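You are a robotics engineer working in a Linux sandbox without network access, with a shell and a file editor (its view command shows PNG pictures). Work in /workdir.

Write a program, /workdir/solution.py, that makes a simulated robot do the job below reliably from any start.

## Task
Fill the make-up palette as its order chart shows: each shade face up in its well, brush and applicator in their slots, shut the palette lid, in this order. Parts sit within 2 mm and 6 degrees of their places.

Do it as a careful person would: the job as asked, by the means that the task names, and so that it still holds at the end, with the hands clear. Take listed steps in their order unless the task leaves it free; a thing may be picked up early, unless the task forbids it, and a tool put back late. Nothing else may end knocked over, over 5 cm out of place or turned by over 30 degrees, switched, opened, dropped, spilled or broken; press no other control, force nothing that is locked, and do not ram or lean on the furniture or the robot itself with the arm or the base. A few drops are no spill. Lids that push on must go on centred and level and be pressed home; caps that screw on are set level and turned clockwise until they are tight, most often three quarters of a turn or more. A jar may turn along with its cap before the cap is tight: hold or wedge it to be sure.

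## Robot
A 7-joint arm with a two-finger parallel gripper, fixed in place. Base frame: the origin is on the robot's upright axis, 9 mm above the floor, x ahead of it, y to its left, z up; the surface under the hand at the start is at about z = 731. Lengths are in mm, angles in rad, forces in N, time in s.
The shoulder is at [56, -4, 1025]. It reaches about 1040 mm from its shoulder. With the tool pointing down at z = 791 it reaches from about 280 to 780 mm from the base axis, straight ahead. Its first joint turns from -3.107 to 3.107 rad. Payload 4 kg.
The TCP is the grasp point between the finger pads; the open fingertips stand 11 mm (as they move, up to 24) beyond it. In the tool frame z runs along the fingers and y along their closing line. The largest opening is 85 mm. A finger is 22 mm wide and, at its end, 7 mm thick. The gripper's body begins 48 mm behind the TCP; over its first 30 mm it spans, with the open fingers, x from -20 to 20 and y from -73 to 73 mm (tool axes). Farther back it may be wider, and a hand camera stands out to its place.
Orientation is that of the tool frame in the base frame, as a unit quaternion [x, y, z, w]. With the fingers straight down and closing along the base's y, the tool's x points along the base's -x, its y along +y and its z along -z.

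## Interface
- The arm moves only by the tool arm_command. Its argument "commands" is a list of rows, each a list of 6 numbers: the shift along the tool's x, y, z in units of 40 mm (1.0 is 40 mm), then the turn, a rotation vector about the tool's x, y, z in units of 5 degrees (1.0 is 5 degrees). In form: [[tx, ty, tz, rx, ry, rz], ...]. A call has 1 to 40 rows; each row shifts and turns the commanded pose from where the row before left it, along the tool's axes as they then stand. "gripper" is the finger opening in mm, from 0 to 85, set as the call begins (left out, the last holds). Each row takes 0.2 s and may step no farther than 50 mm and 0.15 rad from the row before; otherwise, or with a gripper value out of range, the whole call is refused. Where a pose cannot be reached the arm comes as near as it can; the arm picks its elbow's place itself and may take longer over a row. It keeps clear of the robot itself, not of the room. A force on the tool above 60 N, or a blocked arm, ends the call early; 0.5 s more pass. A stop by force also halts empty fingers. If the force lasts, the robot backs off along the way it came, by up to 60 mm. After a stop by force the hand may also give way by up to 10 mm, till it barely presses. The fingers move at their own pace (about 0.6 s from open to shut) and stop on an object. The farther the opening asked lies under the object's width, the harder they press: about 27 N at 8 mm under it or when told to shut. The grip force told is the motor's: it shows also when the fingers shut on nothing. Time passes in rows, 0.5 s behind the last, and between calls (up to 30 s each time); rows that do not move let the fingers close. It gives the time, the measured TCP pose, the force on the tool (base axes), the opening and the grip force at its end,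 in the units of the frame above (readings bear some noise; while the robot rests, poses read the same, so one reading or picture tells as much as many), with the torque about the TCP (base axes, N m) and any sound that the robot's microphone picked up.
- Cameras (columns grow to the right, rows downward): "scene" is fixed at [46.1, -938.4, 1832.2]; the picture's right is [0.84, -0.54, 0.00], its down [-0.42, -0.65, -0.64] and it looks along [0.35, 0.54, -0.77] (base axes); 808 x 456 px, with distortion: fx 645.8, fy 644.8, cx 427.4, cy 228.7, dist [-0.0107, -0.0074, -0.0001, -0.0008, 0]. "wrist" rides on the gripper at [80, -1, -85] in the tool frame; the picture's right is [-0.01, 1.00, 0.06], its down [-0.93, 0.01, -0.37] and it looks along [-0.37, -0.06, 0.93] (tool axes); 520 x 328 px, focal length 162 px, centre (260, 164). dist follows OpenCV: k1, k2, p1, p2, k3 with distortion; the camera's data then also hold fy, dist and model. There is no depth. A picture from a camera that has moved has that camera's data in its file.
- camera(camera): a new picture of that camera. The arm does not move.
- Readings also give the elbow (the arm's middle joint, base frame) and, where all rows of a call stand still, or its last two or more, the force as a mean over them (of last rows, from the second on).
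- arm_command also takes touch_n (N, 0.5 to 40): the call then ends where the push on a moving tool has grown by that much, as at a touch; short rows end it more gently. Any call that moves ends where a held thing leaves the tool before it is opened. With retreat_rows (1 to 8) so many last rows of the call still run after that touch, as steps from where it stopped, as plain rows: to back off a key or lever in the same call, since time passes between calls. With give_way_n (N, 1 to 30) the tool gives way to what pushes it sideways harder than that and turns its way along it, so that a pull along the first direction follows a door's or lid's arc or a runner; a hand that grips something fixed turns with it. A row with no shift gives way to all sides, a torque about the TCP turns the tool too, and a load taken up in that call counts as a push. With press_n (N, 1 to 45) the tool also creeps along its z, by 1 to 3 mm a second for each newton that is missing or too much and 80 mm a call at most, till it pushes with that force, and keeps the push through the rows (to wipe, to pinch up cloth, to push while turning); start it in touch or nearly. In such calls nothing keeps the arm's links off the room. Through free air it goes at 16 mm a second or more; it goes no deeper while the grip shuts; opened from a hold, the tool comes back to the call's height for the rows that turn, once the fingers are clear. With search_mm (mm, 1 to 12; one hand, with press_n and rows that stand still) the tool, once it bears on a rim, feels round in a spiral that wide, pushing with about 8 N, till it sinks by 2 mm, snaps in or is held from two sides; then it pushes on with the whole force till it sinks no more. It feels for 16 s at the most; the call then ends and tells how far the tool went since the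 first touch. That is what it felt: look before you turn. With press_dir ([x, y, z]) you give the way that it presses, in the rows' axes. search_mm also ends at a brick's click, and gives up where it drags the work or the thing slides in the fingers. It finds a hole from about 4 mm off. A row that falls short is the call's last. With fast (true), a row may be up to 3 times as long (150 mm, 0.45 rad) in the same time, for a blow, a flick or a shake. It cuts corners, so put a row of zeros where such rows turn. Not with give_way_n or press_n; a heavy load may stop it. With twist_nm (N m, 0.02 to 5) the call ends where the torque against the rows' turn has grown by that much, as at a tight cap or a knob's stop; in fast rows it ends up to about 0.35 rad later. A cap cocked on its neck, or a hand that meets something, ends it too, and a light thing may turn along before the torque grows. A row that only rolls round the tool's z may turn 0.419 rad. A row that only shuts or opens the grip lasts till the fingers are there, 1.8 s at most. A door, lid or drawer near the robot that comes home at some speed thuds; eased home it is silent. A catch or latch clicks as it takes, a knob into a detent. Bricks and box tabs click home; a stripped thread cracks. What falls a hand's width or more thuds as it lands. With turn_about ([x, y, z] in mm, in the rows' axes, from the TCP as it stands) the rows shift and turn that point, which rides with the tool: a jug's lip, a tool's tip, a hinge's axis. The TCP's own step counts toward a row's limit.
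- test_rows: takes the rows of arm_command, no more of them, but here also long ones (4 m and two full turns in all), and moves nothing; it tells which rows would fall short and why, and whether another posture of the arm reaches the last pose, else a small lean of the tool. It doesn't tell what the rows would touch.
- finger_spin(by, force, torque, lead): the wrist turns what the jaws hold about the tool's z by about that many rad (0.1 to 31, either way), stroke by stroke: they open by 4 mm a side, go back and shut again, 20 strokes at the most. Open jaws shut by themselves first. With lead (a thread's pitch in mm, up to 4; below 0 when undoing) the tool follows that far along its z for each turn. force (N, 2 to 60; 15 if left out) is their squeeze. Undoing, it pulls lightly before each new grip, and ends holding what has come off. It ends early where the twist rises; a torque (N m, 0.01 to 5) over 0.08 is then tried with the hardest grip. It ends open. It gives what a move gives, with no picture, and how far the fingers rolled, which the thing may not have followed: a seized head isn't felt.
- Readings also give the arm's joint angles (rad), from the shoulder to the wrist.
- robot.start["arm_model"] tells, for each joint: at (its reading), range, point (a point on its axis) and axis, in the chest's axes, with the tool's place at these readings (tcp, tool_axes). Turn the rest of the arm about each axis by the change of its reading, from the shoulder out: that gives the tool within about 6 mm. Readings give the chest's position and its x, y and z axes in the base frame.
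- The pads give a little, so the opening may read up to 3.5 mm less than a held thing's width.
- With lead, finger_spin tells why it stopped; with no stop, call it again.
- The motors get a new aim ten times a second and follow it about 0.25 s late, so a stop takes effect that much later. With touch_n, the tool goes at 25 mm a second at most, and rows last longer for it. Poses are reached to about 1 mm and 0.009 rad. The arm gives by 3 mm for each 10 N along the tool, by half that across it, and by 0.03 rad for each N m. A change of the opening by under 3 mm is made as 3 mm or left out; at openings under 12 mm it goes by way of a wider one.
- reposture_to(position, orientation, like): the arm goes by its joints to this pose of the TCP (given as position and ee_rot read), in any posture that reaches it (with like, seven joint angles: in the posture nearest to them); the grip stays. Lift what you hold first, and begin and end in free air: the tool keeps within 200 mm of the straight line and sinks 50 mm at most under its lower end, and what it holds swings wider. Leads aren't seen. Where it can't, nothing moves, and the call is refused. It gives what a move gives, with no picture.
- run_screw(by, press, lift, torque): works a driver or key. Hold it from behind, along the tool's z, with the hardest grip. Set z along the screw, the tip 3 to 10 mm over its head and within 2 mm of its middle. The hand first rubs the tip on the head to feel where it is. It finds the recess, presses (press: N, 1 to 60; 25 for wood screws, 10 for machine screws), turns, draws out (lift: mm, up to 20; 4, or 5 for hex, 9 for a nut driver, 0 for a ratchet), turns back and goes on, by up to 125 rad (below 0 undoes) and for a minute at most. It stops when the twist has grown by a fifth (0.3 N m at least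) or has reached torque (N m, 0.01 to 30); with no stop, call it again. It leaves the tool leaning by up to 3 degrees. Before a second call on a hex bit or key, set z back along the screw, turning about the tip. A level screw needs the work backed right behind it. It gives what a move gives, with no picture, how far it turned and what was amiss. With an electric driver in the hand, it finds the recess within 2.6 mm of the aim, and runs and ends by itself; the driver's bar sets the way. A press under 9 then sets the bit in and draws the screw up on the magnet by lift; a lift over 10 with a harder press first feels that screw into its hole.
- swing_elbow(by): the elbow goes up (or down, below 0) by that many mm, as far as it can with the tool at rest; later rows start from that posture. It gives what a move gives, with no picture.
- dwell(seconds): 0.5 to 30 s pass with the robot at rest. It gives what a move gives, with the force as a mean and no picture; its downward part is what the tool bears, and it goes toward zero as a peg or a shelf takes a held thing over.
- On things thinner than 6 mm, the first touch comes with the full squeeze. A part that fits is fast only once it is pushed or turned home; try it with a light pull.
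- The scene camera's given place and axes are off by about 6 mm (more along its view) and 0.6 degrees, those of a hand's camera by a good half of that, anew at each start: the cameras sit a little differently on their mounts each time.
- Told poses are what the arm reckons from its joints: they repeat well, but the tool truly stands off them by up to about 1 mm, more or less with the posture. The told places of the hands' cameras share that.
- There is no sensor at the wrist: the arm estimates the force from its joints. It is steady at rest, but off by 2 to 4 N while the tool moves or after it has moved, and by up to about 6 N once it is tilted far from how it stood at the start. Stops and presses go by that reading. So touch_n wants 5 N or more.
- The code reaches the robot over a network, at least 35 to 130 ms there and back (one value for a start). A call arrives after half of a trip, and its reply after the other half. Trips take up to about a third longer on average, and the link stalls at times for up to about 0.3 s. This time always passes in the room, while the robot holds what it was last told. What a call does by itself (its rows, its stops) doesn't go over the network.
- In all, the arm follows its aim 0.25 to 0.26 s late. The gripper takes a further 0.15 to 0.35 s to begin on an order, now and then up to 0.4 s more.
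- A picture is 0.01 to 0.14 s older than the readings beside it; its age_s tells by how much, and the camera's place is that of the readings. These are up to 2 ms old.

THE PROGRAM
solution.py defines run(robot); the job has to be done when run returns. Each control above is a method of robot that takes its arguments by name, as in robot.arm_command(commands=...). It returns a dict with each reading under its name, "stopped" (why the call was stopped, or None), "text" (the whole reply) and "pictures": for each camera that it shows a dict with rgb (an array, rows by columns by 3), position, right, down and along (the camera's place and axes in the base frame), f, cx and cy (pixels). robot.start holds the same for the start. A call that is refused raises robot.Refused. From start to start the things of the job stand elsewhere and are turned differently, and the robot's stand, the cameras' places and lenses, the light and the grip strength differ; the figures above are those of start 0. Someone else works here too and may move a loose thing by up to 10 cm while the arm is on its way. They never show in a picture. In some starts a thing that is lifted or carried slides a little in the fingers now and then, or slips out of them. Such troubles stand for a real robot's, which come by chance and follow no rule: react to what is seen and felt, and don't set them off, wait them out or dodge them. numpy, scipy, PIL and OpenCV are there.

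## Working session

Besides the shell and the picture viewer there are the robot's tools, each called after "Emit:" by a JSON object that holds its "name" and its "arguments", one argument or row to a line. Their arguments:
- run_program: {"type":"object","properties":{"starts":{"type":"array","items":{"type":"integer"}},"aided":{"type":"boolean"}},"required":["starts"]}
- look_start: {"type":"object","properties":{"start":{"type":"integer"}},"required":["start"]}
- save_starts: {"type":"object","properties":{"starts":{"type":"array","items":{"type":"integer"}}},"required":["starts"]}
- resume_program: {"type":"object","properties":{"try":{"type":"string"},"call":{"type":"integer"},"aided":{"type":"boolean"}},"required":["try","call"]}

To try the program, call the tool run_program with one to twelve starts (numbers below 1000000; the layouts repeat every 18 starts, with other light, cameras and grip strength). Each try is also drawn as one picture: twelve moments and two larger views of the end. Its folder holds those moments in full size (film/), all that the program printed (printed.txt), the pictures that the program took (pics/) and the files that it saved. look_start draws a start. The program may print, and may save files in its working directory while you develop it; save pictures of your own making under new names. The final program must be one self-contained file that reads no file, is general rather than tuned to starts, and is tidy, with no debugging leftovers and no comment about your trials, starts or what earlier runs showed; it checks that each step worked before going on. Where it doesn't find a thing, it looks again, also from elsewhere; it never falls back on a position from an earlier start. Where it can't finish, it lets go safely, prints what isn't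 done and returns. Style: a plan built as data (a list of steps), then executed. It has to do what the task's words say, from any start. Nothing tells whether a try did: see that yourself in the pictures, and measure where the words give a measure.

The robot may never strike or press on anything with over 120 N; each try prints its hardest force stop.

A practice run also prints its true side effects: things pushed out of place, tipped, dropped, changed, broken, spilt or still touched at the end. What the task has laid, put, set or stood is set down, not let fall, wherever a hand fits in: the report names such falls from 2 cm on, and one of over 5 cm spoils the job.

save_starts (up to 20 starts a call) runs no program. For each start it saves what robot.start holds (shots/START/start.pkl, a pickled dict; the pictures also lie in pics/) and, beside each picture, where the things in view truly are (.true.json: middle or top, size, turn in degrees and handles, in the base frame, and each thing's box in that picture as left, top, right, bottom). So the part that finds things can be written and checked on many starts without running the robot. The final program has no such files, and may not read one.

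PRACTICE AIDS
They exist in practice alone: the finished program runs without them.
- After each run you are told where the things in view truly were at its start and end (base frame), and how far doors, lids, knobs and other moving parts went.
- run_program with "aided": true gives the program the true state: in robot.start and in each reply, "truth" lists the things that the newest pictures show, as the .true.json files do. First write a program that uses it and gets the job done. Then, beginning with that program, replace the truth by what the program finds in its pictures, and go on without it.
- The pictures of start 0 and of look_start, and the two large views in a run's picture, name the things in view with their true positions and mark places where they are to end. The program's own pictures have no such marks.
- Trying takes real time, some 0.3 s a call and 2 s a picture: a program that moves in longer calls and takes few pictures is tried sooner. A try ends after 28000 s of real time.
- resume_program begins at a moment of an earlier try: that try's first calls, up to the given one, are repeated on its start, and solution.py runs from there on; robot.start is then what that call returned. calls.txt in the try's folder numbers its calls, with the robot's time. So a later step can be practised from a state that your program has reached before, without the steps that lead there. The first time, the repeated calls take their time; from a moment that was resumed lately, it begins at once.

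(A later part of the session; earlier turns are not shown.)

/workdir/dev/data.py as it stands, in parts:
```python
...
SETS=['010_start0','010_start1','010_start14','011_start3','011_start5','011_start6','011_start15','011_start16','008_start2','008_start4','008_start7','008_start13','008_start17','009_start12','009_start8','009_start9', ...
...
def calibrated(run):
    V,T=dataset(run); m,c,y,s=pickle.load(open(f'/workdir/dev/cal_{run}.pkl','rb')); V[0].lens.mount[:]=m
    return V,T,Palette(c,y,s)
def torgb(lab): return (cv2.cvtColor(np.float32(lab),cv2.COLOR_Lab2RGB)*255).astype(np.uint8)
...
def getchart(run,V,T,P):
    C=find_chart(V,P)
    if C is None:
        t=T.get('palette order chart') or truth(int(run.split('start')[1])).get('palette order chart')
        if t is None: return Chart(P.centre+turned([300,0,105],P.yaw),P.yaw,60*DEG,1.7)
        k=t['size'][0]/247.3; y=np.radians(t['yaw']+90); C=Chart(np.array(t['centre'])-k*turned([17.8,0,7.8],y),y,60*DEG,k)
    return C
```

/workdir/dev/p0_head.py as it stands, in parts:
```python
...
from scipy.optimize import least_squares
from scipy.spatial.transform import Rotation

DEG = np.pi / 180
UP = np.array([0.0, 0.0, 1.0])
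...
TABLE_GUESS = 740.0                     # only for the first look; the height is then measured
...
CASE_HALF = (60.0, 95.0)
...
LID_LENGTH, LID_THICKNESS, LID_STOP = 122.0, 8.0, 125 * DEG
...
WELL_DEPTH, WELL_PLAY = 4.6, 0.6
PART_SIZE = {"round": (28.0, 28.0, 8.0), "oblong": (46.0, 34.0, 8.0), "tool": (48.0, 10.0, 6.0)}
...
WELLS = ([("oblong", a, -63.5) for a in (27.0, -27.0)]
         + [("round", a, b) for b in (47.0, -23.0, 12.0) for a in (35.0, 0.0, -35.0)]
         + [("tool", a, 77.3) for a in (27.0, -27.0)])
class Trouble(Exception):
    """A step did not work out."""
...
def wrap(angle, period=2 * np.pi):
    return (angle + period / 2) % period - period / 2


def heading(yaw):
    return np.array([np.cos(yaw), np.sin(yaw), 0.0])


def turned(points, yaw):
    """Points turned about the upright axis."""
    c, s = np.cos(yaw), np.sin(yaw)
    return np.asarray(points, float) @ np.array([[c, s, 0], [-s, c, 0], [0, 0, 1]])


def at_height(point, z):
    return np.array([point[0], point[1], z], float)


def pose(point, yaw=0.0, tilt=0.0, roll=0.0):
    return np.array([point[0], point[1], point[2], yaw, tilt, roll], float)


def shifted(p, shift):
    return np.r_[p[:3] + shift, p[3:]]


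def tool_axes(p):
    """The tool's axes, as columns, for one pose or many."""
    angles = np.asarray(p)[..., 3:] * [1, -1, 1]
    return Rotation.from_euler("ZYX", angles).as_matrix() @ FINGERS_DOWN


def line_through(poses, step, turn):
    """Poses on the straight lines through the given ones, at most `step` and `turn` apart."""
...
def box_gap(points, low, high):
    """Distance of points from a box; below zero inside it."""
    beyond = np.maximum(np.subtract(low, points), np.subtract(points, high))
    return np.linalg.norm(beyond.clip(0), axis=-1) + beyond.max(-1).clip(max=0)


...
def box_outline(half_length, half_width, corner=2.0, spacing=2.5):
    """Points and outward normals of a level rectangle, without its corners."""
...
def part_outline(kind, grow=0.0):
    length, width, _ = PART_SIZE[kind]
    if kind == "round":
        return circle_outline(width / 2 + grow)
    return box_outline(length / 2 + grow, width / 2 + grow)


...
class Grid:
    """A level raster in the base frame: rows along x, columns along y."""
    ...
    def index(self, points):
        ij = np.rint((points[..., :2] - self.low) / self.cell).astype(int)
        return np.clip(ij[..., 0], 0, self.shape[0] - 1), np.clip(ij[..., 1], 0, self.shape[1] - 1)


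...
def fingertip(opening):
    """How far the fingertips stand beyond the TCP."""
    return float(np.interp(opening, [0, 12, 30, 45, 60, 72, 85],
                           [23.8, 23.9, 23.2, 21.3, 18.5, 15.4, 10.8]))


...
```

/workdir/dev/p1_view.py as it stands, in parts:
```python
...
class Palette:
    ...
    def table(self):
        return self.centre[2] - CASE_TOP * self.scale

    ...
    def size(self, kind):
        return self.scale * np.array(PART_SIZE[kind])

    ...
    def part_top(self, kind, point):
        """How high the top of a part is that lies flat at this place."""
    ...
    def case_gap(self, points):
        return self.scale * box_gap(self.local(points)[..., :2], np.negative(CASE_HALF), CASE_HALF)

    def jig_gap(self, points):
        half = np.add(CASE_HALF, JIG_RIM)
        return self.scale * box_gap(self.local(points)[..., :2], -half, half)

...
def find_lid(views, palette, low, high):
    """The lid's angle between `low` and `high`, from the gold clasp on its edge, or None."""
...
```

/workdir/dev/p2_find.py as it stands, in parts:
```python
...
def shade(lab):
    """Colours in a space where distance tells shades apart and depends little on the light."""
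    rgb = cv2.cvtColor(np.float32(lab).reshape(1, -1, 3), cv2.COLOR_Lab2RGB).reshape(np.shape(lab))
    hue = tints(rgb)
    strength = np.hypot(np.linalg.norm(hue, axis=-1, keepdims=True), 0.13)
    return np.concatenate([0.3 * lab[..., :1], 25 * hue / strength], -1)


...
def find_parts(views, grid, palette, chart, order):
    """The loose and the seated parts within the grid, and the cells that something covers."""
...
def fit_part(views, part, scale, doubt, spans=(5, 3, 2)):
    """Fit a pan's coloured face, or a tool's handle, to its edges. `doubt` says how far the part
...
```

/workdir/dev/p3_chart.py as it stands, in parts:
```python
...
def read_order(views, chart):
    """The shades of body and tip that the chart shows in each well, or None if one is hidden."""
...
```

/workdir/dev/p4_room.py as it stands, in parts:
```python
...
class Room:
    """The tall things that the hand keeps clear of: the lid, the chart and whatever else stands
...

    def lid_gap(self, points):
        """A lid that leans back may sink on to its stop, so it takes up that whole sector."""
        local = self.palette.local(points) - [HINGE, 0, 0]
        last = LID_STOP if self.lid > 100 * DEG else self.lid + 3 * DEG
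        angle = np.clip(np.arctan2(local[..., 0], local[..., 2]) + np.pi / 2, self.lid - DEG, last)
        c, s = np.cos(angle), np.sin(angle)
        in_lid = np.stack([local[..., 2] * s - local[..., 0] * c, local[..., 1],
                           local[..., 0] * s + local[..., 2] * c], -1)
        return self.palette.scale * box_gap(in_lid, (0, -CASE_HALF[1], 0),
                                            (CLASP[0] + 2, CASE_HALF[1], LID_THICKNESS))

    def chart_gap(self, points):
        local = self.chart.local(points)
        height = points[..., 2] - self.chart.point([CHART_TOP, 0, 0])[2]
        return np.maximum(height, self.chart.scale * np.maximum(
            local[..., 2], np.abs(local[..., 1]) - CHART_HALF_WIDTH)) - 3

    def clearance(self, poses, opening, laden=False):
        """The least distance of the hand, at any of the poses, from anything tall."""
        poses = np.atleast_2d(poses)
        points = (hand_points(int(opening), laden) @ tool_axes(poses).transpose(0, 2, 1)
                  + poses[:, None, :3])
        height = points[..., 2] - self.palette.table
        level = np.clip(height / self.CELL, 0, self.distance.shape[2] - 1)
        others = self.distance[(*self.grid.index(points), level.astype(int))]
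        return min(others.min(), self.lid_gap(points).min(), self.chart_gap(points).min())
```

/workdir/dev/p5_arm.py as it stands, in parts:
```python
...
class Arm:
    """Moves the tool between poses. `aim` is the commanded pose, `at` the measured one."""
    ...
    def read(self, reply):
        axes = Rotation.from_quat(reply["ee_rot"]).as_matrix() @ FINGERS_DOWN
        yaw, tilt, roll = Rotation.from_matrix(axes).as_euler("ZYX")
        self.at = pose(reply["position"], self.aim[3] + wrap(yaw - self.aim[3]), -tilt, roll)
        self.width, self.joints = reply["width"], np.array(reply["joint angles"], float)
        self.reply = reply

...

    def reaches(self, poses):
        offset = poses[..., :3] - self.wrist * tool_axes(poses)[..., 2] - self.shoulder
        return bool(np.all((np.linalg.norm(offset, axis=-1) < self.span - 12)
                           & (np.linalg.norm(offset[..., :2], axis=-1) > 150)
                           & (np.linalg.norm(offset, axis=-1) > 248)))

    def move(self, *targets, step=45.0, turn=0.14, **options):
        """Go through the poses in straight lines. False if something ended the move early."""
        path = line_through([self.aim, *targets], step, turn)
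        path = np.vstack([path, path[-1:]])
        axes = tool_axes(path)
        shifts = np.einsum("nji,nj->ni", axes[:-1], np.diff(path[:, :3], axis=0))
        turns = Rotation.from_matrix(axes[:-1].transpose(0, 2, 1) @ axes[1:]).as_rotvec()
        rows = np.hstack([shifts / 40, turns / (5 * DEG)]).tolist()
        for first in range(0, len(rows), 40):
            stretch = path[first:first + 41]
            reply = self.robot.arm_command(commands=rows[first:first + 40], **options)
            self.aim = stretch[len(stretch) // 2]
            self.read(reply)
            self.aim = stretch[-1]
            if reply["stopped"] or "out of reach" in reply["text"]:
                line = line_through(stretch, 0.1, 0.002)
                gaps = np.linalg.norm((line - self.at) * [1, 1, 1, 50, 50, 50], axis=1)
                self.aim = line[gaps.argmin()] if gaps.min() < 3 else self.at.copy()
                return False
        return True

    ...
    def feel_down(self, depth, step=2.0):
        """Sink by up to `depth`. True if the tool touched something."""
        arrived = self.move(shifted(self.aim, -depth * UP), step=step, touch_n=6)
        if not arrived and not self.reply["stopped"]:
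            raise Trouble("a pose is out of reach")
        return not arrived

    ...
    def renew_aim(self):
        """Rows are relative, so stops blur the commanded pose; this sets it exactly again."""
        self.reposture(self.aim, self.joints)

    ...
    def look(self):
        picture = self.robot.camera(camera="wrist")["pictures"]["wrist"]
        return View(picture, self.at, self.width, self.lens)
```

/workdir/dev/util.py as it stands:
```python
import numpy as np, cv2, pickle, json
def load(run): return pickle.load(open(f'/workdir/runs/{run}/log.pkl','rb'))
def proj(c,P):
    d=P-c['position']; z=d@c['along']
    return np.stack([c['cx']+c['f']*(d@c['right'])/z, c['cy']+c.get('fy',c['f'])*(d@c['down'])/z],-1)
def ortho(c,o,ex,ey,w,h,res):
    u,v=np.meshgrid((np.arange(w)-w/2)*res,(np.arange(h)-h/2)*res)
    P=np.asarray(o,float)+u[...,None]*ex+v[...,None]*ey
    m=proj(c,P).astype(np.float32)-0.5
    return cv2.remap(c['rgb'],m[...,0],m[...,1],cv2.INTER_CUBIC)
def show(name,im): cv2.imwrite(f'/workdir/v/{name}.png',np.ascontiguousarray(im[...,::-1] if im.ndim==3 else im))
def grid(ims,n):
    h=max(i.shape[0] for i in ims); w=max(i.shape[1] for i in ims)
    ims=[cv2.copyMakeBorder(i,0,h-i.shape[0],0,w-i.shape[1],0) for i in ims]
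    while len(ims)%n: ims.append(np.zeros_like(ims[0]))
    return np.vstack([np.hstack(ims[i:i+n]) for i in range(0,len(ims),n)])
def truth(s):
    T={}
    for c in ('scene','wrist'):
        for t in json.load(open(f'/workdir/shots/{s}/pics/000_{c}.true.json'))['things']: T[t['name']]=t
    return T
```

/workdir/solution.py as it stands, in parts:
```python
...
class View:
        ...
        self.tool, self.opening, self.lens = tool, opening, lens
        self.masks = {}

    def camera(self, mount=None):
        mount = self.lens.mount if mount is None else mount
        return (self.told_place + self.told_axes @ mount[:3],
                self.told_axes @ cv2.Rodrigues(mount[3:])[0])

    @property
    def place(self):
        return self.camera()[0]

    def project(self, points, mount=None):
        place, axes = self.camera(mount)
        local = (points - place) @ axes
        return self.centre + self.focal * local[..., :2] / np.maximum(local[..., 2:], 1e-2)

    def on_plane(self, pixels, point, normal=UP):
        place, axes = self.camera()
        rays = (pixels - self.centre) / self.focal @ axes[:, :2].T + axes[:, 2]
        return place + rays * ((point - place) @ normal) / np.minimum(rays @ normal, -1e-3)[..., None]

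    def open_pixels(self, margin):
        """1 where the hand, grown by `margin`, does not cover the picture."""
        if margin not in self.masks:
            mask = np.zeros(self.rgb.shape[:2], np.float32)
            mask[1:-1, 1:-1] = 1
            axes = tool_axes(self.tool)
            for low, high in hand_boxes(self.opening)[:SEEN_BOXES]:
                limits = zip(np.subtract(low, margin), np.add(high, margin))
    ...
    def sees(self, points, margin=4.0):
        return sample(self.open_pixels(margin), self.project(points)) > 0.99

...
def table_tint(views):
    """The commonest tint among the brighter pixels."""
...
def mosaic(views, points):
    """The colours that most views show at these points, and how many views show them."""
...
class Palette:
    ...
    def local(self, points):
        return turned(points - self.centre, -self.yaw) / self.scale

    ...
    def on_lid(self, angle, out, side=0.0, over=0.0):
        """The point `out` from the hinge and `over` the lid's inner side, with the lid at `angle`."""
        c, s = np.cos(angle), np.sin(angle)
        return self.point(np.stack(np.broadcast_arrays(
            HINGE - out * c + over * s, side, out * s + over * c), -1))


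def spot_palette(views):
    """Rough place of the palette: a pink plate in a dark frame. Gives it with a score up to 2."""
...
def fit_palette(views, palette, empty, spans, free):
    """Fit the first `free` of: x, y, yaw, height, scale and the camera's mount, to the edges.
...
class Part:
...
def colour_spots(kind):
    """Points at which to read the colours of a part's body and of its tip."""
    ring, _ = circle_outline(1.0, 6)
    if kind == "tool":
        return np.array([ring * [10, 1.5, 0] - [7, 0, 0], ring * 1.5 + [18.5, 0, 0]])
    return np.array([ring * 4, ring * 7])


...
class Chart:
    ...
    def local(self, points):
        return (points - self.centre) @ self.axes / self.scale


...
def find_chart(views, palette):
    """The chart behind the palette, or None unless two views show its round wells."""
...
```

```bash
cd /workdir/dev; python - <<'E'
s=open('p5_arm.py').read()
a=s.index('    def reaches('); b=s.index('    def move(')
s=s[:a]+'''    @property
    def easy_way(self):
        """The sense of yaw in which the last joint has the most room."""
        return -np.sign(self.joints[2])

    def reaches(self, poses):
        offset = poses[..., :3] - self.wrist * tool_axes(poses)[..., 2] - self.shoulder
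        stretch = np.linalg.norm(offset, axis=-1) / self.span
        yaw = self.easy_way * (poses[..., 3] - np.arctan2(offset[..., 1], offset[..., 0]))
        elbow = 2 * np.arccos(stretch.clip(max=1))
        return bool(np.all((stretch > 0.34) & (stretch < 0.985)
                           & (yaw < 2.4) & (yaw > 0.6 * elbow - 2.85)))

'''+s[b:]
open('p5_arm.py','w').write(s)
s=open('p4_room.py').read()
a=s.index('    def lid_gap(')
s=s[:a]+'''    def things_gap(self, points):
        height = points[..., 2] - self.palette.table
        level = np.clip(height / self.CELL, 0, self.distance.shape[2] - 1)
        return self.distance[(*self.grid.index(points), level.astype(int))]

'''+s[a:]
a=s.index('        height = points[..., 2] - self.palette.table',s.index('def clearance'))
s=s[:a]+'''        return min(gap(points).min() for gap in (self.things_gap, self.lid_gap, self.chart_gap))
'''
open('p4_room.py','w').write(s)
E
cat > p6_plan.py <<'E'


# ------------------------------------------------------------------------------ motion planning

HOVER = 32.0        # parts are carried this high: clear of flat things, and no long fall


@dataclass
class Grasp:
    pose: np.ndarray        # where the open fingertips meet what the part lies on
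    width: float
    opening: float
    twist: float            # the part's yaw against the hand's
    square: bool            # held so, the part can go straight into its well


def has_room(arm, room, low, opening, need):
    """Whether the hand can work at a low pose and has free air above it."""
    column = np.array([shifted(low, rise * UP) for rise in (0, 16, HOVER, 55, 80, 110)])
    return arm.reaches(column[:3]) and room.clearance(column, opening) >= need


def routes(start, goal, palette):
    """Ways from one pose to another: low before high, straight before round the lid."""
    ends = palette.local(np.array([start[:3], goal[:3]]))
    detours = [[], [(-140, 0)]]
    for side in np.array([150, 200, 250, -170, -250]) * (np.sign(ends[:, 1].sum()) or 1):
        detours += [[(a, side)] for a in (-40, -110)]
        detours += [[(a, side) for a in ends[:, 0]],
                    [(a if a > 0 else -110, side) for a in ends[:, 0]]]
    for level in palette.table + np.array([0, 72, 110, 150, 190, 240, 300]):
        first, last = (shifted(p, max(level - p[2], 0) * UP) for p in (start, goal))
        for corners in detours:
            middle = [at_height(palette.point([a, b, 0]), max(first[2], last[2])) for a, b in corners]
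            for begin, end in ((first, last), (start, last), (first, goal))[:3 if level > min(start[2], goal[2]) else 1]:
                stops = [begin[:3], *middle, end[:3]]
                for turn in range(len(stops) - 1, 0, -1):
                    yield [np.r_[stop, (start if i < turn else goal)[3:]]
                           for i, stop in enumerate(stops)] + [goal]


def find_route(arm, room, goal, opening, laden):
    """The first route that is in reach and clear of everything, or None."""
    need = min(13.0, room.clearance([arm.aim, goal], opening, laden)) - 1
    for route in routes(arm.aim, goal, room.palette):
        poses = line_through([arm.aim, *route], 12.0, 0.1)
        if arm.reaches(poses[1:]) and all(room.clearance(some, opening, laden) >= need
                                          for some in (poses[::4], poses)):
            return route
    return None


def grasps(arm, room, part, clutter):
    """Ways to take a part, the best first. `clutter` are points of flat things around it."""
    palette, bearing = room.palette, arm.bearing(part.centre)
    length, width, height = palette.size(part.kind)
    on_case = palette.case_gap(part.centre) < 0
    floor = at_height(part.centre, palette.centre[2] if on_case else palette.table)
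    gaps = part.gap(clutter, palette.scale)
    clutter = clutter[(gaps > 5) & (gaps < 40)]
    lies_free = (palette.jig_gap(part.centre) > width / 2 - 3
                 and (part.kind != "tool" or np.sum((gaps > 4) & (gaps < 7)) < 4))
    twists = {"round": np.arange(24) * 15, "oblong": (0, 90, 180, 270), "tool": (0, 180)}
    slides = {"round": (0,), "oblong": (0, 8, -8), "tool": (-3, 5, -11, 13, -19)}
    options = []
    for turn, tilt, slide, room_to_spare in itertools.product(
            twists[part.kind], np.array([0, 8, 16, 24, 32, -12, -24]) * DEG, slides[part.kind], (15, 9)):
        yaw = bearing + wrap(part.yaw + turn * DEG - bearing)
        twist = {"round": 0, "oblong": turn % 180, "tool": turn}[part.kind] * DEG
        across = length if twist == 90 * DEG else width
        opening = across + room_to_spare
        tips = floor + (slide + 9 * tilt) * heading(yaw) + 11 * abs(np.sin(tilt)) * UP
        near = np.abs(turned(clutter - tips, -yaw)[:, :2])
        crowd = np.sum(box_gap(near, (0, 0), (11, opening / 2 + 7)) < 3)
        square = lies_free and tilt == 0 and twist == 0 and abs(slide) < 9
        cost = (abs(yaw - (bearing + palette.yaw) / 2) + 5 * abs(tilt) + 2 * (not square)
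                + abs(slide) / 10 + (room_to_spare < 15) + 3 * np.log1p(crowd / 2))
        options.append((cost, Grasp(pose(tips, yaw, tilt), across, opening, twist, square)))
    options.sort(key=lambda option: option[0])
    for need in (12, 5):
        for cost, grasp in options:
            back = -fingertip(grasp.opening) * tool_axes(grasp.pose)[:, 2]
            grasp = replace(grasp, pose=shifted(grasp.pose, back))
            if (need < 12 or cost < 7) and has_room(arm, room, grasp.pose, grasp.opening, need):
                yield grasp


def lid_pose(arm, palette, angle):
    """The pose in which the open jaws straddle the lid's edge, beside the clasp."""
    way = arm.easy_way
    lean = np.interp(angle, [30 * DEG, 95 * DEG], [30 * DEG, 12 * DEG])
    slant = np.clip((np.pi / 2 - angle - lean) / (45 * DEG), -1, 1)
    edge = pose(palette.on_lid(angle, LID_LENGTH, 45 * way, LID_THICKNESS / 2),
                palette.yaw + way * np.pi / 2, 0, -way * lean)
    return shifted(edge, tool_axes(edge) @ [0, -9 * way * slant, 14 - fingertip(LID_JAWS)])
E
sed -i 's/^HOVER = 32.0 .*/&\nLID_JAWS = 38.0     # the opening in which the lid'"'"'s edge rides loosely/' p6_plan.py
cat > p7_job.py <<'E'


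# ----------------------------------------------------------------------------------------- job

# Bearing (degrees), distance and tilt (degrees) of the poses from which the table is surveyed.
SURVEY = ((0, 420, 0), (45, 420, 0), (42, 660, 15), (14, 660, 15), (-14, 660, 15),
          (-42, 660, 15), (-45, 420, 0))
SECOND_SURVEY = ((-60, 540, 5), (-28, 540, 5), (0, 560, 5), (28, 540, 5), (60, 540, 5))


class Job:
    def __init__(self, robot):
        self.arm = Arm(robot)
        self.views = []
        self.palette = self.chart = self.order = self.room = None
        self.parts, self.filled = [], set()
        self.fixtures = self.spots = self.clutter = None
        self.held = self.grasp = None
        self.hang = 0.0         # from the TCP down to the underside of the held part

    # ---- getting to know the table

    def free_wrist(self):
        self.arm.free_wrist()

    def survey(self, stations):
        for bearing, span, tilt in stations:
            point = at_height(span * heading(bearing * DEG), TABLE_GUESS + 280)
            self.travel(pose(point, bearing * DEG, tilt * DEG), 85)
            yield self.arm.look()

    def look_from(self, ahead, left, height, yaw=0, tilt=0):
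        """A picture from a pose that is given against the palette, with its angles in degrees."""
        point = self.palette.centre + turned([ahead, left, height], self.palette.yaw)
        self.travel(pose(point, self.palette.yaw + yaw * DEG, tilt * DEG), 85)
        return self.arm.look()

    def find_palette(self):
        """Find the empty palette, and calibrate the camera on its wells."""
        wells = range(len(WELLS))
        for stations in (SURVEY, SECOND_SURVEY):
            self.views += self.survey(stations)
            self.arm.lens.tint = table_tint(self.views)
            self.palette, score = spot_palette(self.views)
            if score < 0.6:
                continue
            close = [self.look_from(10, 0, 200)]
            self.palette, _, _ = fit_palette(close, self.palette, wells, (8, 6, 4, 2), 3)
            close += [self.look_from(*station) for station in
                      ((-35, 0, 130, -65), (-35, 0, 130, 65), (-25, 0, 130, 0, 25), (-10, 0, 75))]
            self.views += close
            self.palette, agree, count = fit_palette(close, self.palette, wells,
                                                     (8, 6, 4, 2.5, 1.5, 1.5), 11)
            note("palette", self.palette, score, agree, count, self.arm.lens, true("palette case"))
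            if agree > 0.75 and count > 1500:
                return
            self.arm.lens.mount[:] = 0
            self.arm.go(shifted(self.arm.aim, 150 * UP))
        raise Trouble("the palette is not to be seen")

    def read_chart(self):
        for left, tilt in ((-90, 30), (90, 30), (0, 40), (-170, 35), (170, 35)):
            self.views.append(self.look_from(40, left, 240, 0, tilt))
            self.chart = find_chart(self.views, self.palette)
            self.order = self.chart and read_order(self.views, self.chart)
            if self.order is not None and left >= 0:
                return
        raise Trouble("the order chart cannot be read")

    def take_stock(self):
        """Find the parts, the lid's angle, what stands in the way and where there is free table."""
        palette = self.palette
        grid = Grid((230, -720), (930, 740), 2.0)
        parts, covered = find_parts(self.views, grid, palette, self.chart, self.order)
        sure = [part for part in parts if part.doubt < 11
                or part.well >= 0 and part is self.best(part.well, parts)]
        lid = find_lid(self.views, palette, 60 * DEG, 130 * DEG) or 108 * DEG
        self.room = Room(self.views, palette, self.chart, lid, sure)
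        self.parts = [part for part in parts if self.in_the_clear(part)]
        self.fixtures = covered[np.all([part.gap(covered, palette.scale) > 10 for part in sure]
                                       + [palette.jig_gap(covered) > -10], axis=0)]
        known = [part.centre for part in sure] + list(palette.point(box_outline(100, 140)[0]))
        spots = Grid((300, -600), (750, 600), 20.0).points(palette.table).reshape(-1, 3)
        self.spots = spots[Delaunay(np.array(known)[:, :2]).find_simplex(spots[:, :2]) >= 0]
        note("lid", lid / DEG, true("palette lid"), self.chart, *[f"\n{p}" for p in self.parts])

    def feel_palette(self):
        """Touch the case's rim, so that the wells' height is known as the arm reckons it."""
        self.open_lid()
        self.travel(pose(self.palette.point([-20, -87, 0]) + (fingertip(0) + 14) * UP,
                         self.palette.yaw), 0)
        touched = self.arm.feel_down(22)
        self.rim = self.arm.at[2] - fingertip(0)
        self.arm.go(shifted(self.arm.aim, HOVER * UP))
        note("rim", self.rim, self.palette.centre[2])
        if not touched or abs(self.rim - self.palette.centre[2]) > 5:
            raise Trouble("the palette is not felt where it was seen")

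    # ---- moving about

    def travel(self, goal, opening=None):
        if not self.try_travel(goal, opening):
            raise Trouble("there is no clear way for the hand")

    def try_travel(self, goal, opening=None):
        """Go to a pose round all that is in the way; with an `opening`, the hand is empty."""
        arm, laden = self.arm, opening is None
        route = [goal] if self.room is None else find_route(
            arm, self.room, goal, arm.width if laden else opening, laden)
        if route is None:
            return False
        if not laden and abs(opening - arm.width) > 1:
            arm.grip(opening)
        note("route", np.array(route)[:, :3].round().tolist())
        arm.go(*route, step=25.0 if laden else 40.0, turn=0.1 if laden else 0.14)
        return True

    def rise(self, height=HOVER):
        self.arm.go(shifted(self.arm.aim, height * UP), step=12.0)

    # ---- finding a part

    def best(self, well, parts):
        return min((part for part in parts if part.well == well),
                   key=lambda part: part.doubt, default=None)

    def in_the_clear(self, part):
        return self.room.things_gap(at_height(part.centre, self.palette.table + 20)) > 0

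    def take_note(self, view, centre, reach):
        """Bring the list of parts up to date with what a view shows around a place."""
        grid = Grid(centre - reach - 30, centre + reach + 30, 1.5 if reach < 200 else 2.0)
        seen, self.clutter = find_parts([view], grid, self.palette, self.chart, self.order)

        def shown(part):
            outline = part.point(part_outline(part.kind, 3.0)[0], self.palette.scale)
            return np.abs(part.centre - centre)[:2].max() < reach and view.sees(outline).all()

        seen = [part for part in seen if shown(part) and self.in_the_clear(part)]
        self.parts = seen + [part for part in self.parts if not shown(part)]
        return seen

    def look_at(self, point, swing):
        """A picture of a place on the table, from as close and as square as there is room for."""
        for (back, height, tilt), turn in itertools.product(
                ((-35, 130, 0), (0, 150, 5), (0, 180, 12), (40, 180, 20), (80, 200, 28)), (swing, 0)):
            bearing = self.arm.bearing(point)
            spot = at_height(point - back * heading(bearing + turn), self.palette.table + height)
            goal = pose(spot, bearing + turn, tilt * DEG)
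            if (self.arm.reaches(goal) and self.room.clearance(goal, 85) > 15
                    and self.try_travel(goal, min(self.arm.width, 50))):
                self.arm.grip(85)
                return self.arm.look()
        raise Trouble("a part lies where the hand cannot get")

    def search(self, well, near):
        """Look for a part from higher up: round the place where it last was, then everywhere."""
        stations = SURVEY + SECOND_SURVEY
        if near is not None:
            span = np.clip(np.linalg.norm(near[:2]) - 40, 400, 620)
            stations = ((self.arm.bearing(near) / DEG, span, 5),) + stations
        for view in self.survey(stations):
            self.take_note(view, view.on_plane(view.centre, self.palette.centre), 300)
            if self.best(well, self.parts):
                return
        raise Trouble("the part is not to be seen")

    def locate(self, well):
        """The part for a well, as a new close picture shows it."""
        last = None
        for swing in np.array([0, 0, 45, -45, 0]) * DEG:
            if not self.best(well, self.parts):
                self.search(well, last)
            last = self.best(well, self.parts).centre
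            view = self.look_at(last, swing)
            seen = self.take_note(view, last, 130)
            part = self.best(well, self.parts)
            note("locate", well, part)
            if part in seen and np.linalg.norm(part.centre - last) < 45:
                fitted, agree = fit_part([view], part, self.palette.scale,
                                         (4, 4, 0.1, 0.2, 0.01, 0.01), (3, 2))
                note("fitted", fitted, agree, true(NAMES[well]))
                if agree > 0.4:
                    part.centre, part.yaw = fitted.centre, fitted.yaw
                return part
        raise Trouble("the part is not to be seen from close by")

    # ---- handling a part

    def obstacles_near(self, part):
        """Points of the flat things that the fingers should not come down on."""
        palette = self.palette
        points = [other.point(part_outline(other.kind, grow)[0], palette.scale)
                  for other in self.parts if other is not part for grow in (0, -3)]
        points.append(self.clutter[palette.case_gap(self.clutter) > 0])
        if palette.case_gap(part.centre) > 0:
            points.append(palette.point(box_outline(*CASE_HALF, spacing=1.0)[0]))
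        return np.vstack(points)

    def hover_over(self, part):
        """Bring the open hand over a part. Gives the grasp, or None where there is no room."""
        options = grasps(self.arm, self.room, part, self.obstacles_near(part))
        for grasp in itertools.islice(options, 12):
            if self.try_travel(shifted(grasp.pose, HOVER * UP), grasp.opening):
                note("grasp", grasp)
                return grasp
        return None

    def hemmed_in(self, well):
        """Whether a seated neighbour leaves no room for a finger beside this well."""
        kind, a, b = WELLS[well]
        return any(abs(a - a2) < 11 + PART_SIZE[kind2][0] / 2
                   and abs(b - b2) - (PART_SIZE[kind][1] + PART_SIZE[kind2][1]) / 2 < 9
                   for kind2, a2, b2 in (WELLS[i] for i in self.filled - {well}))

    def pick(self, part, grasp):
        """Feel for the surface beside the part, then grip at a known height over it and lift."""
        arm = self.arm
        _, width, height = self.palette.size(part.kind)
        if not arm.feel_down(HOVER + 8, step=2.5):
            raise Trouble("there is no table under the fingers")
        floor = arm.at[2] - fingertip(grasp.opening)
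        square = grasp.square and abs(arm.at[2] - grasp.pose[2]) < 4 and self.lid_is_open()
        overlap = 3.0 if self.hemmed_in(part.well) else 0.57 * height

        def close(across, tips):
            arm.go(shifted(arm.aim, (floor + tips + fingertip(across) - arm.aim[2]) * UP))
            arm.grip(max(across - 5, 0))

        close(grasp.width, height - overlap if square else 0.8)
        on_edge = part.kind == "tool" and 2 < arm.width < (width + height) / 2
        if on_edge:
            arm.grip(grasp.opening)
            close(height, width - 4)
        expected = height if on_edge else grasp.width
        note("pick", arm.width, expected, floor - self.palette.table, true(NAMES[part.well]))
        if not -3.5 < arm.width - expected < 2.5:
            arm.grip(grasp.opening)
            raise Trouble("the fingers did not close on the part")
        self.held, self.hang = part, arm.at[2] - floor
        self.grasp = replace(grasp, width=expected, square=square and not on_edge)
        self.rise()

    def let_go(self, margin):
        """Open the fingers, and note that the part is now between them."""
        arm = self.arm
        arm.grip(max(arm.width, self.grasp.width) + margin)
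        tips = arm.at[:3] + fingertip(arm.width) * tool_axes(arm.at)[:, 2]
        self.held.centre = at_height(tips, self.palette.part_top(self.held.kind, tips))
        self.held = None

    def set_aside(self):
        """Set the held part down on free table, from where it can be taken squarely.
        A tool that stood on its edge is leaned over, so that it ends up flat."""
        arm, room, palette, grasp = self.arm, self.room, self.palette, self.grasp
        gaps = np.min([cKDTree(self.fixtures[:, :2]).query(self.spots[:, :2])[0],
                       palette.jig_gap(self.spots)]
                      + [part.gap(self.spots, palette.scale)
                         for part in self.parts if part is not self.held], axis=0)
        way = sum(np.linalg.norm(self.spots - end, axis=1) for end in (arm.aim[:3], palette.centre))
        tilt = grasp.pose[4]
        lean = 45 * DEG if grasp.width < palette.size("tool")[1] - 1 and tilt == 0 else 0.0
        for spot, sense in itertools.product(self.spots[np.argsort(way / 40 - gaps.clip(max=65))][:80],
                                             (arm.easy_way, -arm.easy_way)):
            yaw = arm.bearing(spot) + (arm.easy_way / 8 + sense / 2) * grasp.twist
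            down, again = pose(spot, yaw, tilt, sense * lean), pose(spot, yaw - sense * grasp.twist)
            down, again = (shifted(p, 4 * UP - fingertip(grasp.width) * tool_axes(p)[:, 2])
                           for p in (down, again))
            if (all(has_room(arm, room, p, grasp.opening, 15) for p in (down, again))
                    and (palette.local(spot)[0] < 0 or abs(palette.local(spot)[1]) > 190)
                    and self.try_travel(shifted(down, HOVER * UP))):
                arm.feel_down(HOVER + 12, step=2.5)
                self.rise(3.0 if lean else 0.3)
                self.let_go(9)
                arm.go(shifted(arm.aim, -15 * tool_axes(arm.aim)[:, 2]), step=6.0)
                self.rise()
                return
        raise Trouble("there is no free table to set the part down on")

    def refit_palette(self, views):
        """The case has play in its jig, so its place is measured again for every part."""
        empty = [i for i in range(len(WELLS)) if i not in self.filled]
        palette, agree, count = fit_palette(views, self.palette, empty, (4, 2.5, 1.5), 3)
        note("refit", palette, agree, count, true("palette case"))
        if agree > 0.5 and count > 30:
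            self.palette = self.room.palette = palette

    def insert(self, well):
        """Line the held part up with its well by sight, lower it in and let go."""
        arm, part, scale = self.arm, self.held, self.palette.scale
        height, depth = self.palette.size(part.kind)[2], WELL_DEPTH * scale
        tips = 0.4 + (height - depth if self.hemmed_in(well) else 0)
        low = self.rim + max(self.hang - depth, fingertip(arm.width) + tips)
        high = self.rim + self.hang + 15
        self.travel(pose(at_height(self.palette.seat(well), high), self.palette.yaw))
        for _ in range(3):
            view = arm.look()
            self.refit_palette([view])
            guess = Part(part.kind, arm.at[:3] + (height - self.hang) * UP, arm.at[3])
            seen, agree = fit_part([view], guess, scale, (6, 0.4, 0.3, 0.02, 0.05, 0.01), (9, 5, 3, 2))
            note("held", turned(seen.centre - guess.centre, -guess.yaw), (seen.yaw - guess.yaw) / DEG, seen.pitch / DEG, agree, seen.centre, true(NAMES[well]))
            if agree < 0.15:
                raise Trouble("the part does not sit well in the fingers")
            turn = self.palette.yaw - seen.yaw if part.kind != "round" else 0.0
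            place = self.palette.seat(well) - turned(seen.centre - arm.at[:3], turn)
            arm.go(pose(at_height(place, high - 7), arm.aim[3] + turn), step=4.0)
            arm.feel_down(high - 7 - low, step=1.5)
            note("in", arm.at[2] - low, arm.at[:2] - place[:2], true(NAMES[well]))
            if arm.at[2] - low < 1.6:
                self.let_go(3.3)
                self.filled.add(well)
                self.rise()
                return
            self.rise(high - arm.aim[2])
        raise Trouble("the part does not go into its well")

    def check_seats(self, wells):
        """Look at these wells from two sides; those whose part sits flat in them count as filled."""
        left = np.mean([WELLS[i][2] for i in wells]) / 2
        views = [self.look_from(22, left + side, 70) for side in (-40, 40)]
        self.filled |= set(wells)
        self.refit_palette(views)
        palette = self.palette
        for well in wells:
            kind = WELLS[well][0]
            seat = Part(kind, palette.seat(well), palette.yaw)
            seen, agree = fit_part(views, seat, palette.scale,
                                   (3, 3, 2, 0.1, 0.15, 0.02 if kind == "tool" else 0.15))
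            colours = mosaic(views, seat.point(colour_spots(kind), palette.scale))[0]
            unlike = np.linalg.norm(self.order - shade(np.median(colours, axis=1)), axis=-1).max(1)
            off = seen.centre - seat.centre
            note("seat", well, turned(off, -palette.yaw), np.array([seen.yaw - seat.yaw, seen.pitch, seen.bank]) / DEG, round(agree, 2), unlike[well], seat.centre, true(NAMES[well]))
            if not (agree > 0.35 and unlike[well] < 12 and np.linalg.norm(off[:2]) < 1.8
                    and off[2] < 1.6 and np.hypot(seen.pitch, seen.bank) < 5 * DEG):
                self.filled.discard(well)

    def recover(self):
        """Get back to an empty hand in free air, whatever went wrong."""
        arm = self.arm
        if self.held and arm.width < self.grasp.width - 3.5:
            self.let_go(9)
        if self.room and arm.aim[2] < self.palette.table + 75:
            arm.move(shifted(arm.aim, (self.palette.table + 75 - arm.aim[2]) * UP), step=12.0)
        arm.renew_aim()
        if self.held:
            try:
                self.set_aside()
            except Trouble:
                if self.held:
                    arm.move(shifted(arm.aim, (self.palette.table - arm.aim[2]) * UP), step=4.0, touch_n=6)
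                    self.let_go(9)
                    arm.move(shifted(arm.aim, 45 * UP), step=12.0)

    def fill(self, well):
        reason = "the part does not sit in its well"
        for _ in range(10):
            try:
                part = self.locate(well)
                self.arm.renew_aim()
                if np.linalg.norm((part.centre - self.palette.seat(well))[:2]) < 2:
                    self.check_seats([well])
                if well in self.filled:
                    return
                grasp = self.hover_over(part)
                if grasp is None:
                    if not self.lid_is_open():
                        raise Trouble("the hand has no room at the part")
                    self.swing_lid(74 * DEG)
                    continue
                self.pick(part, grasp)
                if not self.grasp.square:
                    self.set_aside()
                    self.open_lid()
                    continue
                self.insert(well)
                self.check_seats([well])
                if well in self.filled:
                    return
            except Trouble as trouble:
                reason = str(trouble)
                note("TROUBLE", reason); print("trouble", well, reason[:60])
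                self.recover()
        raise Trouble(reason)

    def check_all(self, kinds):
        """Look over all the wells of these kinds, and put right what has come out."""
        wells = [i for i, well in enumerate(WELLS) if well[0] in kinds]
        self.check_seats(wells)
        for well in wells:
            if well not in self.filled:
                self.fill(well)

    # ---- the lid

    def lid_is_open(self):
        return self.room.lid > 107 * DEG

    def open_lid(self):
        for _ in range(3):
            if self.lid_is_open():
                return
            self.swing_lid(121 * DEG)
        raise Trouble("the lid does not stay open")

    def measure_lid(self):
        """Look down on the lid's clasp from two places."""
        room, views = self.room, []
        over = lid_pose(self.arm, self.palette, max(room.lid, 60 * DEG))
        for back in (0, 45, 90):
            self.travel(shifted(over, 70 * UP - back * heading(self.palette.yaw)), LID_JAWS)
            views.append(self.arm.look())
            angle = back and find_lid(views, self.palette, room.lid - 12 * DEG, room.lid + 20 * DEG)
            if angle:
                break
        angle = angle or find_lid(views, self.palette, 0.0, 130 * DEG)
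        note("lid", angle and angle / DEG, true("palette lid"))
        if angle is None:
            raise Trouble("the lid's clasp is not to be seen")
        room.lid = angle

    def guide_lid(self, angle):
        """Lead the lid's edge round to an angle, loosely between the fingers."""
        arm = self.arm
        self.measure_lid()
        arc = [lid_pose(arm, self.palette, a) for a in
               np.linspace(self.room.lid, angle, int(abs(angle - self.room.lid) / (3 * DEG)) + 2)]
        self.travel(shifted(arc[0], -40 * tool_axes(arc[0])[:, 2]), LID_JAWS)
        if not arm.move(arc[0], step=4.0, touch_n=7):
            self.rise(40)
            raise Trouble("the fingers met the lid's edge")
        arrived = arm.move(*arc[1:], touch_n=25)
        self.room.lid = angle
        return arrived

    def swing_lid(self, angle):
        self.guide_lid(angle)
        self.arm.go(shifted(self.arm.aim, -45 * tool_axes(self.arm.aim)[:, 2]), step=8.0)
        self.measure_lid()

    def lower_lid(self):
        """Ease the lid down until it rests on its catch."""
        arm = self.arm
        self.guide_lid(10 * DEG)
        arm.go(shifted(arm.aim, turned([-14, 0, 1], self.palette.yaw)), step=1.5)
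        self.rise(45)
        self.room.lid = 3 * DEG
        note("lowered", true("palette lid"))

    def latch_lid(self):
        """Press on the lid behind its clasp, harder each time, until it stays down."""
        arm, palette = self.arm, self.palette
        shut = self.rim + LID_THICKNESS * palette.scale + fingertip(0)
        self.travel(pose(at_height(palette.point([-48, 0, 0]), shut + 30), palette.yaw), 0)
        for force in (12, 22, 34, 45, 45):
            arm.feel_down(arm.aim[2] - shut + 5, step=1.5)
            note("latch", arm.at[2] - shut, true("palette lid"), arm.reply["text"])
            arm.read(arm.robot.arm_command(commands=[[0.0] * 6] * 8, press_n=force))
            note("pressed", arm.at[2] - shut, true("palette lid"), arm.reply["text"])
            arm.aim[2] = arm.at[2] - 0.3 * force
            self.rise(12 + 0.3 * force)
            arm.renew_aim()
            if force > 30:
                break

    def stand_clear(self):
        self.arm.go(shifted(self.arm.aim, 160 * UP))


def describe(well):
    kind, a, b = WELLS[well]
    row = "hinge-side" if a > 0 else "front" if a < 0 else "middle"
    if kind == "round":
        return f"fill the {row} {'left' if b > 30 else 'right' if b < 0 else 'centre'} round well"
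    return f"fill the {row} {'tool slot' if kind == 'tool' else 'oblong well'}"


def make_plan():
    """The job as a list of steps: what is done, by which method, with which arguments."""
    def fills(*kinds):
        return [(describe(i), Job.fill, i) for i, well in enumerate(WELLS) if well[0] in kinds]

    return [("free the wrist", Job.free_wrist),
            ("find the palette", Job.find_palette),
            ("read the order chart", Job.read_chart),
            ("find the parts", Job.take_stock),
            ("feel the palette's height", Job.feel_palette),
            *fills("oblong", "round"),
            ("check the shades", Job.check_all, ("oblong", "round")),
            *fills("tool"),
            ("check the whole palette", Job.check_all, ("oblong", "round", "tool")),
            ("lower the lid", Job.lower_lid),
            ("press the lid shut", Job.latch_lid),
            ("move the hand clear", Job.stand_clear)]


def run(robot):
    job, plan = Job(robot), make_plan()
    for number, (name, method, *arguments) in enumerate(plan):
        note("STEP", name)
        try:
            method(job, *arguments)
        except (Trouble, robot.Refused) as trouble:
            print(f"Could not {name}: {trouble}.")
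            print("Not done: " + "; ".join(step[0] for step in plan[number:]) + ".")
            job.recover()
            return
    print("The palette is filled and shut.")
E
sed -i 's/^from scipy.spatial.transform/from scipy.spatial import Delaunay, cKDTree\n&/' p0_head.py
cat >> devlog.py <<'E'
NAMES=['pink blusher','brown bronzer']+[n+' eyeshadow' for n in 'cream pink teal orange purple black gold red brown'.split()]+['eye brush','sponge applicator']
def true(name):
    t = _R.truth.get(name)
    return t and 'TRUE %s' % [t.get(k) for k in (('now',) if 'now' in t else ('centre', 'yaw', 'tilt'))]
E
cat > build.sh <<'E'
cd /workdir/dev; cat p[0-9]*.py devlog.py > ../solution.py; python -m py_compile ../solution.py
E
cat > t9.py <<'E'
from data import *
note=lambda *a:None; true=lambda n:None
class FakeRobot:
    def __init__(s,run): s.start=load(run)[0]
order0=None
for run in SETS:
    V,T,P=calibrated(run); t0=time.time()
    C=find_chart(V,P); order=read_order(V,C) if C else None
    if order is None: order=order0; C=getchart(run,V,T,P)
    order0=order
    J=Job(FakeRobot(run)); J.views,J.palette,J.chart,J.order=V,P,C,order; A=J.arm
    A.joints=np.array(load(run)[5]['at']['joint angles']); A.aim=pose(P.centre+200*UP)
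    top=[0]
    def go(*t,**k): A.aim=t[-1]; A.at=t[-1]; top[0]=max(top[0],max(p[2] for p in t)); return True
    def grip(o): A.width=o
    def feel(d,step=0): A.aim=shifted(A.aim,-(d-8)*UP); A.at=A.aim; return True
    A.go=A.move=go; A.grip=grip; A.look=lambda:None; A.feel_down=feel
    J.take_stock(); J.clutter=J.fixtures; out=[]; lid=J.room.lid
    assert A.reaches(np.array([lid_pose(A,P,a*DEG) for a in range(10,126,5)]))
    for w in range(13):
        p=J.best(w,J.parts); msg=''
        try:
            J.look_at(p.centre,0); g=J.hover_over(p)
            if g is None: J.room.lid=81*DEG; msg+='LID '; J.look_at(p.centre,0); g=J.hover_over(p)
            if g is None: out.append(f'{w}:NONE'); J.room.lid=lid; continue
            cl=J.room.clearance(g.pose,g.opening); A.width=g.width; J.held=p; J.grasp=g; top[0]=0
            if not g.square or msg or cl<12: msg+=f'y{(g.pose[3]-P.yaw)/DEG:.0f} t{g.pose[4]/DEG:.0f} c{cl:.0f}'
            if not g.square or 'LID' in msg:
                J.set_aside(); J.room.lid=lid
                if top[0]-P.table>85: msg+=f' high{top[0]-P.table:.0f}'
                J.look_at(p.centre,0); p.yaw=A.bearing(p.centre); g=J.hover_over(p); assert g.square; A.width=g.width; top[0]=0
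            J.travel(pose(at_height(P.seat(w),P.centre[2]+43),P.yaw))
            if top[0]-P.table>65: msg+=f' HIGH{top[0]-P.table:.0f}'
            J.parts.remove(p); J.look_from(22,40,70)
        except Trouble as e: msg+=str(e)
        if msg: out.append(f'{w}:{msg}')
    print(run[9:],' | '.join(out),round(time.time()-t0))
E
python t9.py
```

```text
Traceback (most recent call last):
  File "/workdir/dev/t9.py", line 18, in <module>
    J.take_stock(); J.clutter=J.fixtures; out=[]; lid=J.room.lid
    ~~~~~~~~~~~~^^
  File "/workdir/dev/p7_job.py", line 85, in take_stock
    note("lid", lid / DEG, true("palette lid"), self.chart, *[f"\n{p}" for p in self.parts])
    ^^^^
NameError: name 'note' is not defined. Did you mean: 'None'?
```

```bash
cd /workdir/dev; echo 'note=lambda *a:None; true=lambda n:None' >> data.py; python t9.py
```

```text
0 4:y18 t8 c9 high300 | 12:y3 t0 c37 6
1 3:y44 t16 c14 | 4:y29 t8 c13 | 5:LID y104 t8 c8 high240 | 6:y29 t24 c124 170
14 0:y-5 t8 c68 | 2:y-5 t16 c49 | 5:LID y85 t0 c12 5
3 0:y35 t16 c19 | 3:y-70 t24 c16 | 7:LID y140 t24 c15 5
5 2:LID y43 t0 c24 | 7:LID y43 t0 c14 | 10:y13 t8 c80 5
6 0:y72 t24 c19 | 5:y17 t24 c24 | 8:y17 t8 c66 | 11:y12 t8 c13 4
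15 0:y58 t8 c117 | 2:y13 t8 c175 | 11:y-2 t0 c116 | 12:NONE 4
16 3:LID y131 t0 c19 | 12:NONE 5
2 2:y86 t16 c13 | 7:NONE 7
4 0:y-1 t8 c95 | 1:y9 t8 c78 | 5:y4 t8 c13 4
7 0:LID y141 t0 c31 high110 | 5:y1 t8 c16 | 8:y16 t16 c71 | 9:LID y1 t8 c7 6
13 1:y66 t16 c118 | 4:y11 t16 c28 | 5:y-4 t8 c39 | 12:y6 t0 c10 4
17 0:y25 t16 c21 | 8:y-40 t16 c21 | 9:LID y-70 t0 c18 | 11:y35 t24 c15 6Traceback (most recent call last):
  File "/workdir/dev/t9.py", line 23, in <module>
    J.look_at(p.centre,0); g=J.hover_over(p)
              ^^^^^^^^
AttributeError: 'NoneType' object has no attribute 'centre'
```

```bash
cd /workdir/dev; cat > t10.py <<'E'
from data import *
class FakeRobot:
    def __init__(s,run): s.start=load(run)[0]
order0=None; ims=[]
for run in ['010_start0','010_start1','011_start15','011_start16','008_start2','008_start17']:
    V,T,P=calibrated(run)
    C=find_chart(V,P); order=read_order(V,C) if C else None
    if order is None: order=order0; C=getchart(run,V,T,P)
    order0=order
    J=Job(FakeRobot(run)); J.views,J.palette,J.chart,J.order=V,P,C,order; J.take_stock(); R=J.room
    G=Grid((300,-600),(950,400),2.); im=torgb(mosaic(V,G.points(P.table+7))[0])
    h=sum(np.minimum(np.minimum(R.things_gap(G.points(P.table+z)),R.chart_gap(G.points(P.table+z))),R.lid_gap(G.points(P.table+z)))<0 for z in range(0,210,6))*6
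    im[h>0]=im[h>0]*0.5+0.5*cv2.applyColorMap(np.uint8(h*1.2),cv2.COLORMAP_JET)[...,::-1][h>0]
    ims.append(im)
show('a',grid(ims,3))
E
python t10.py
```

```text
(no output)
```

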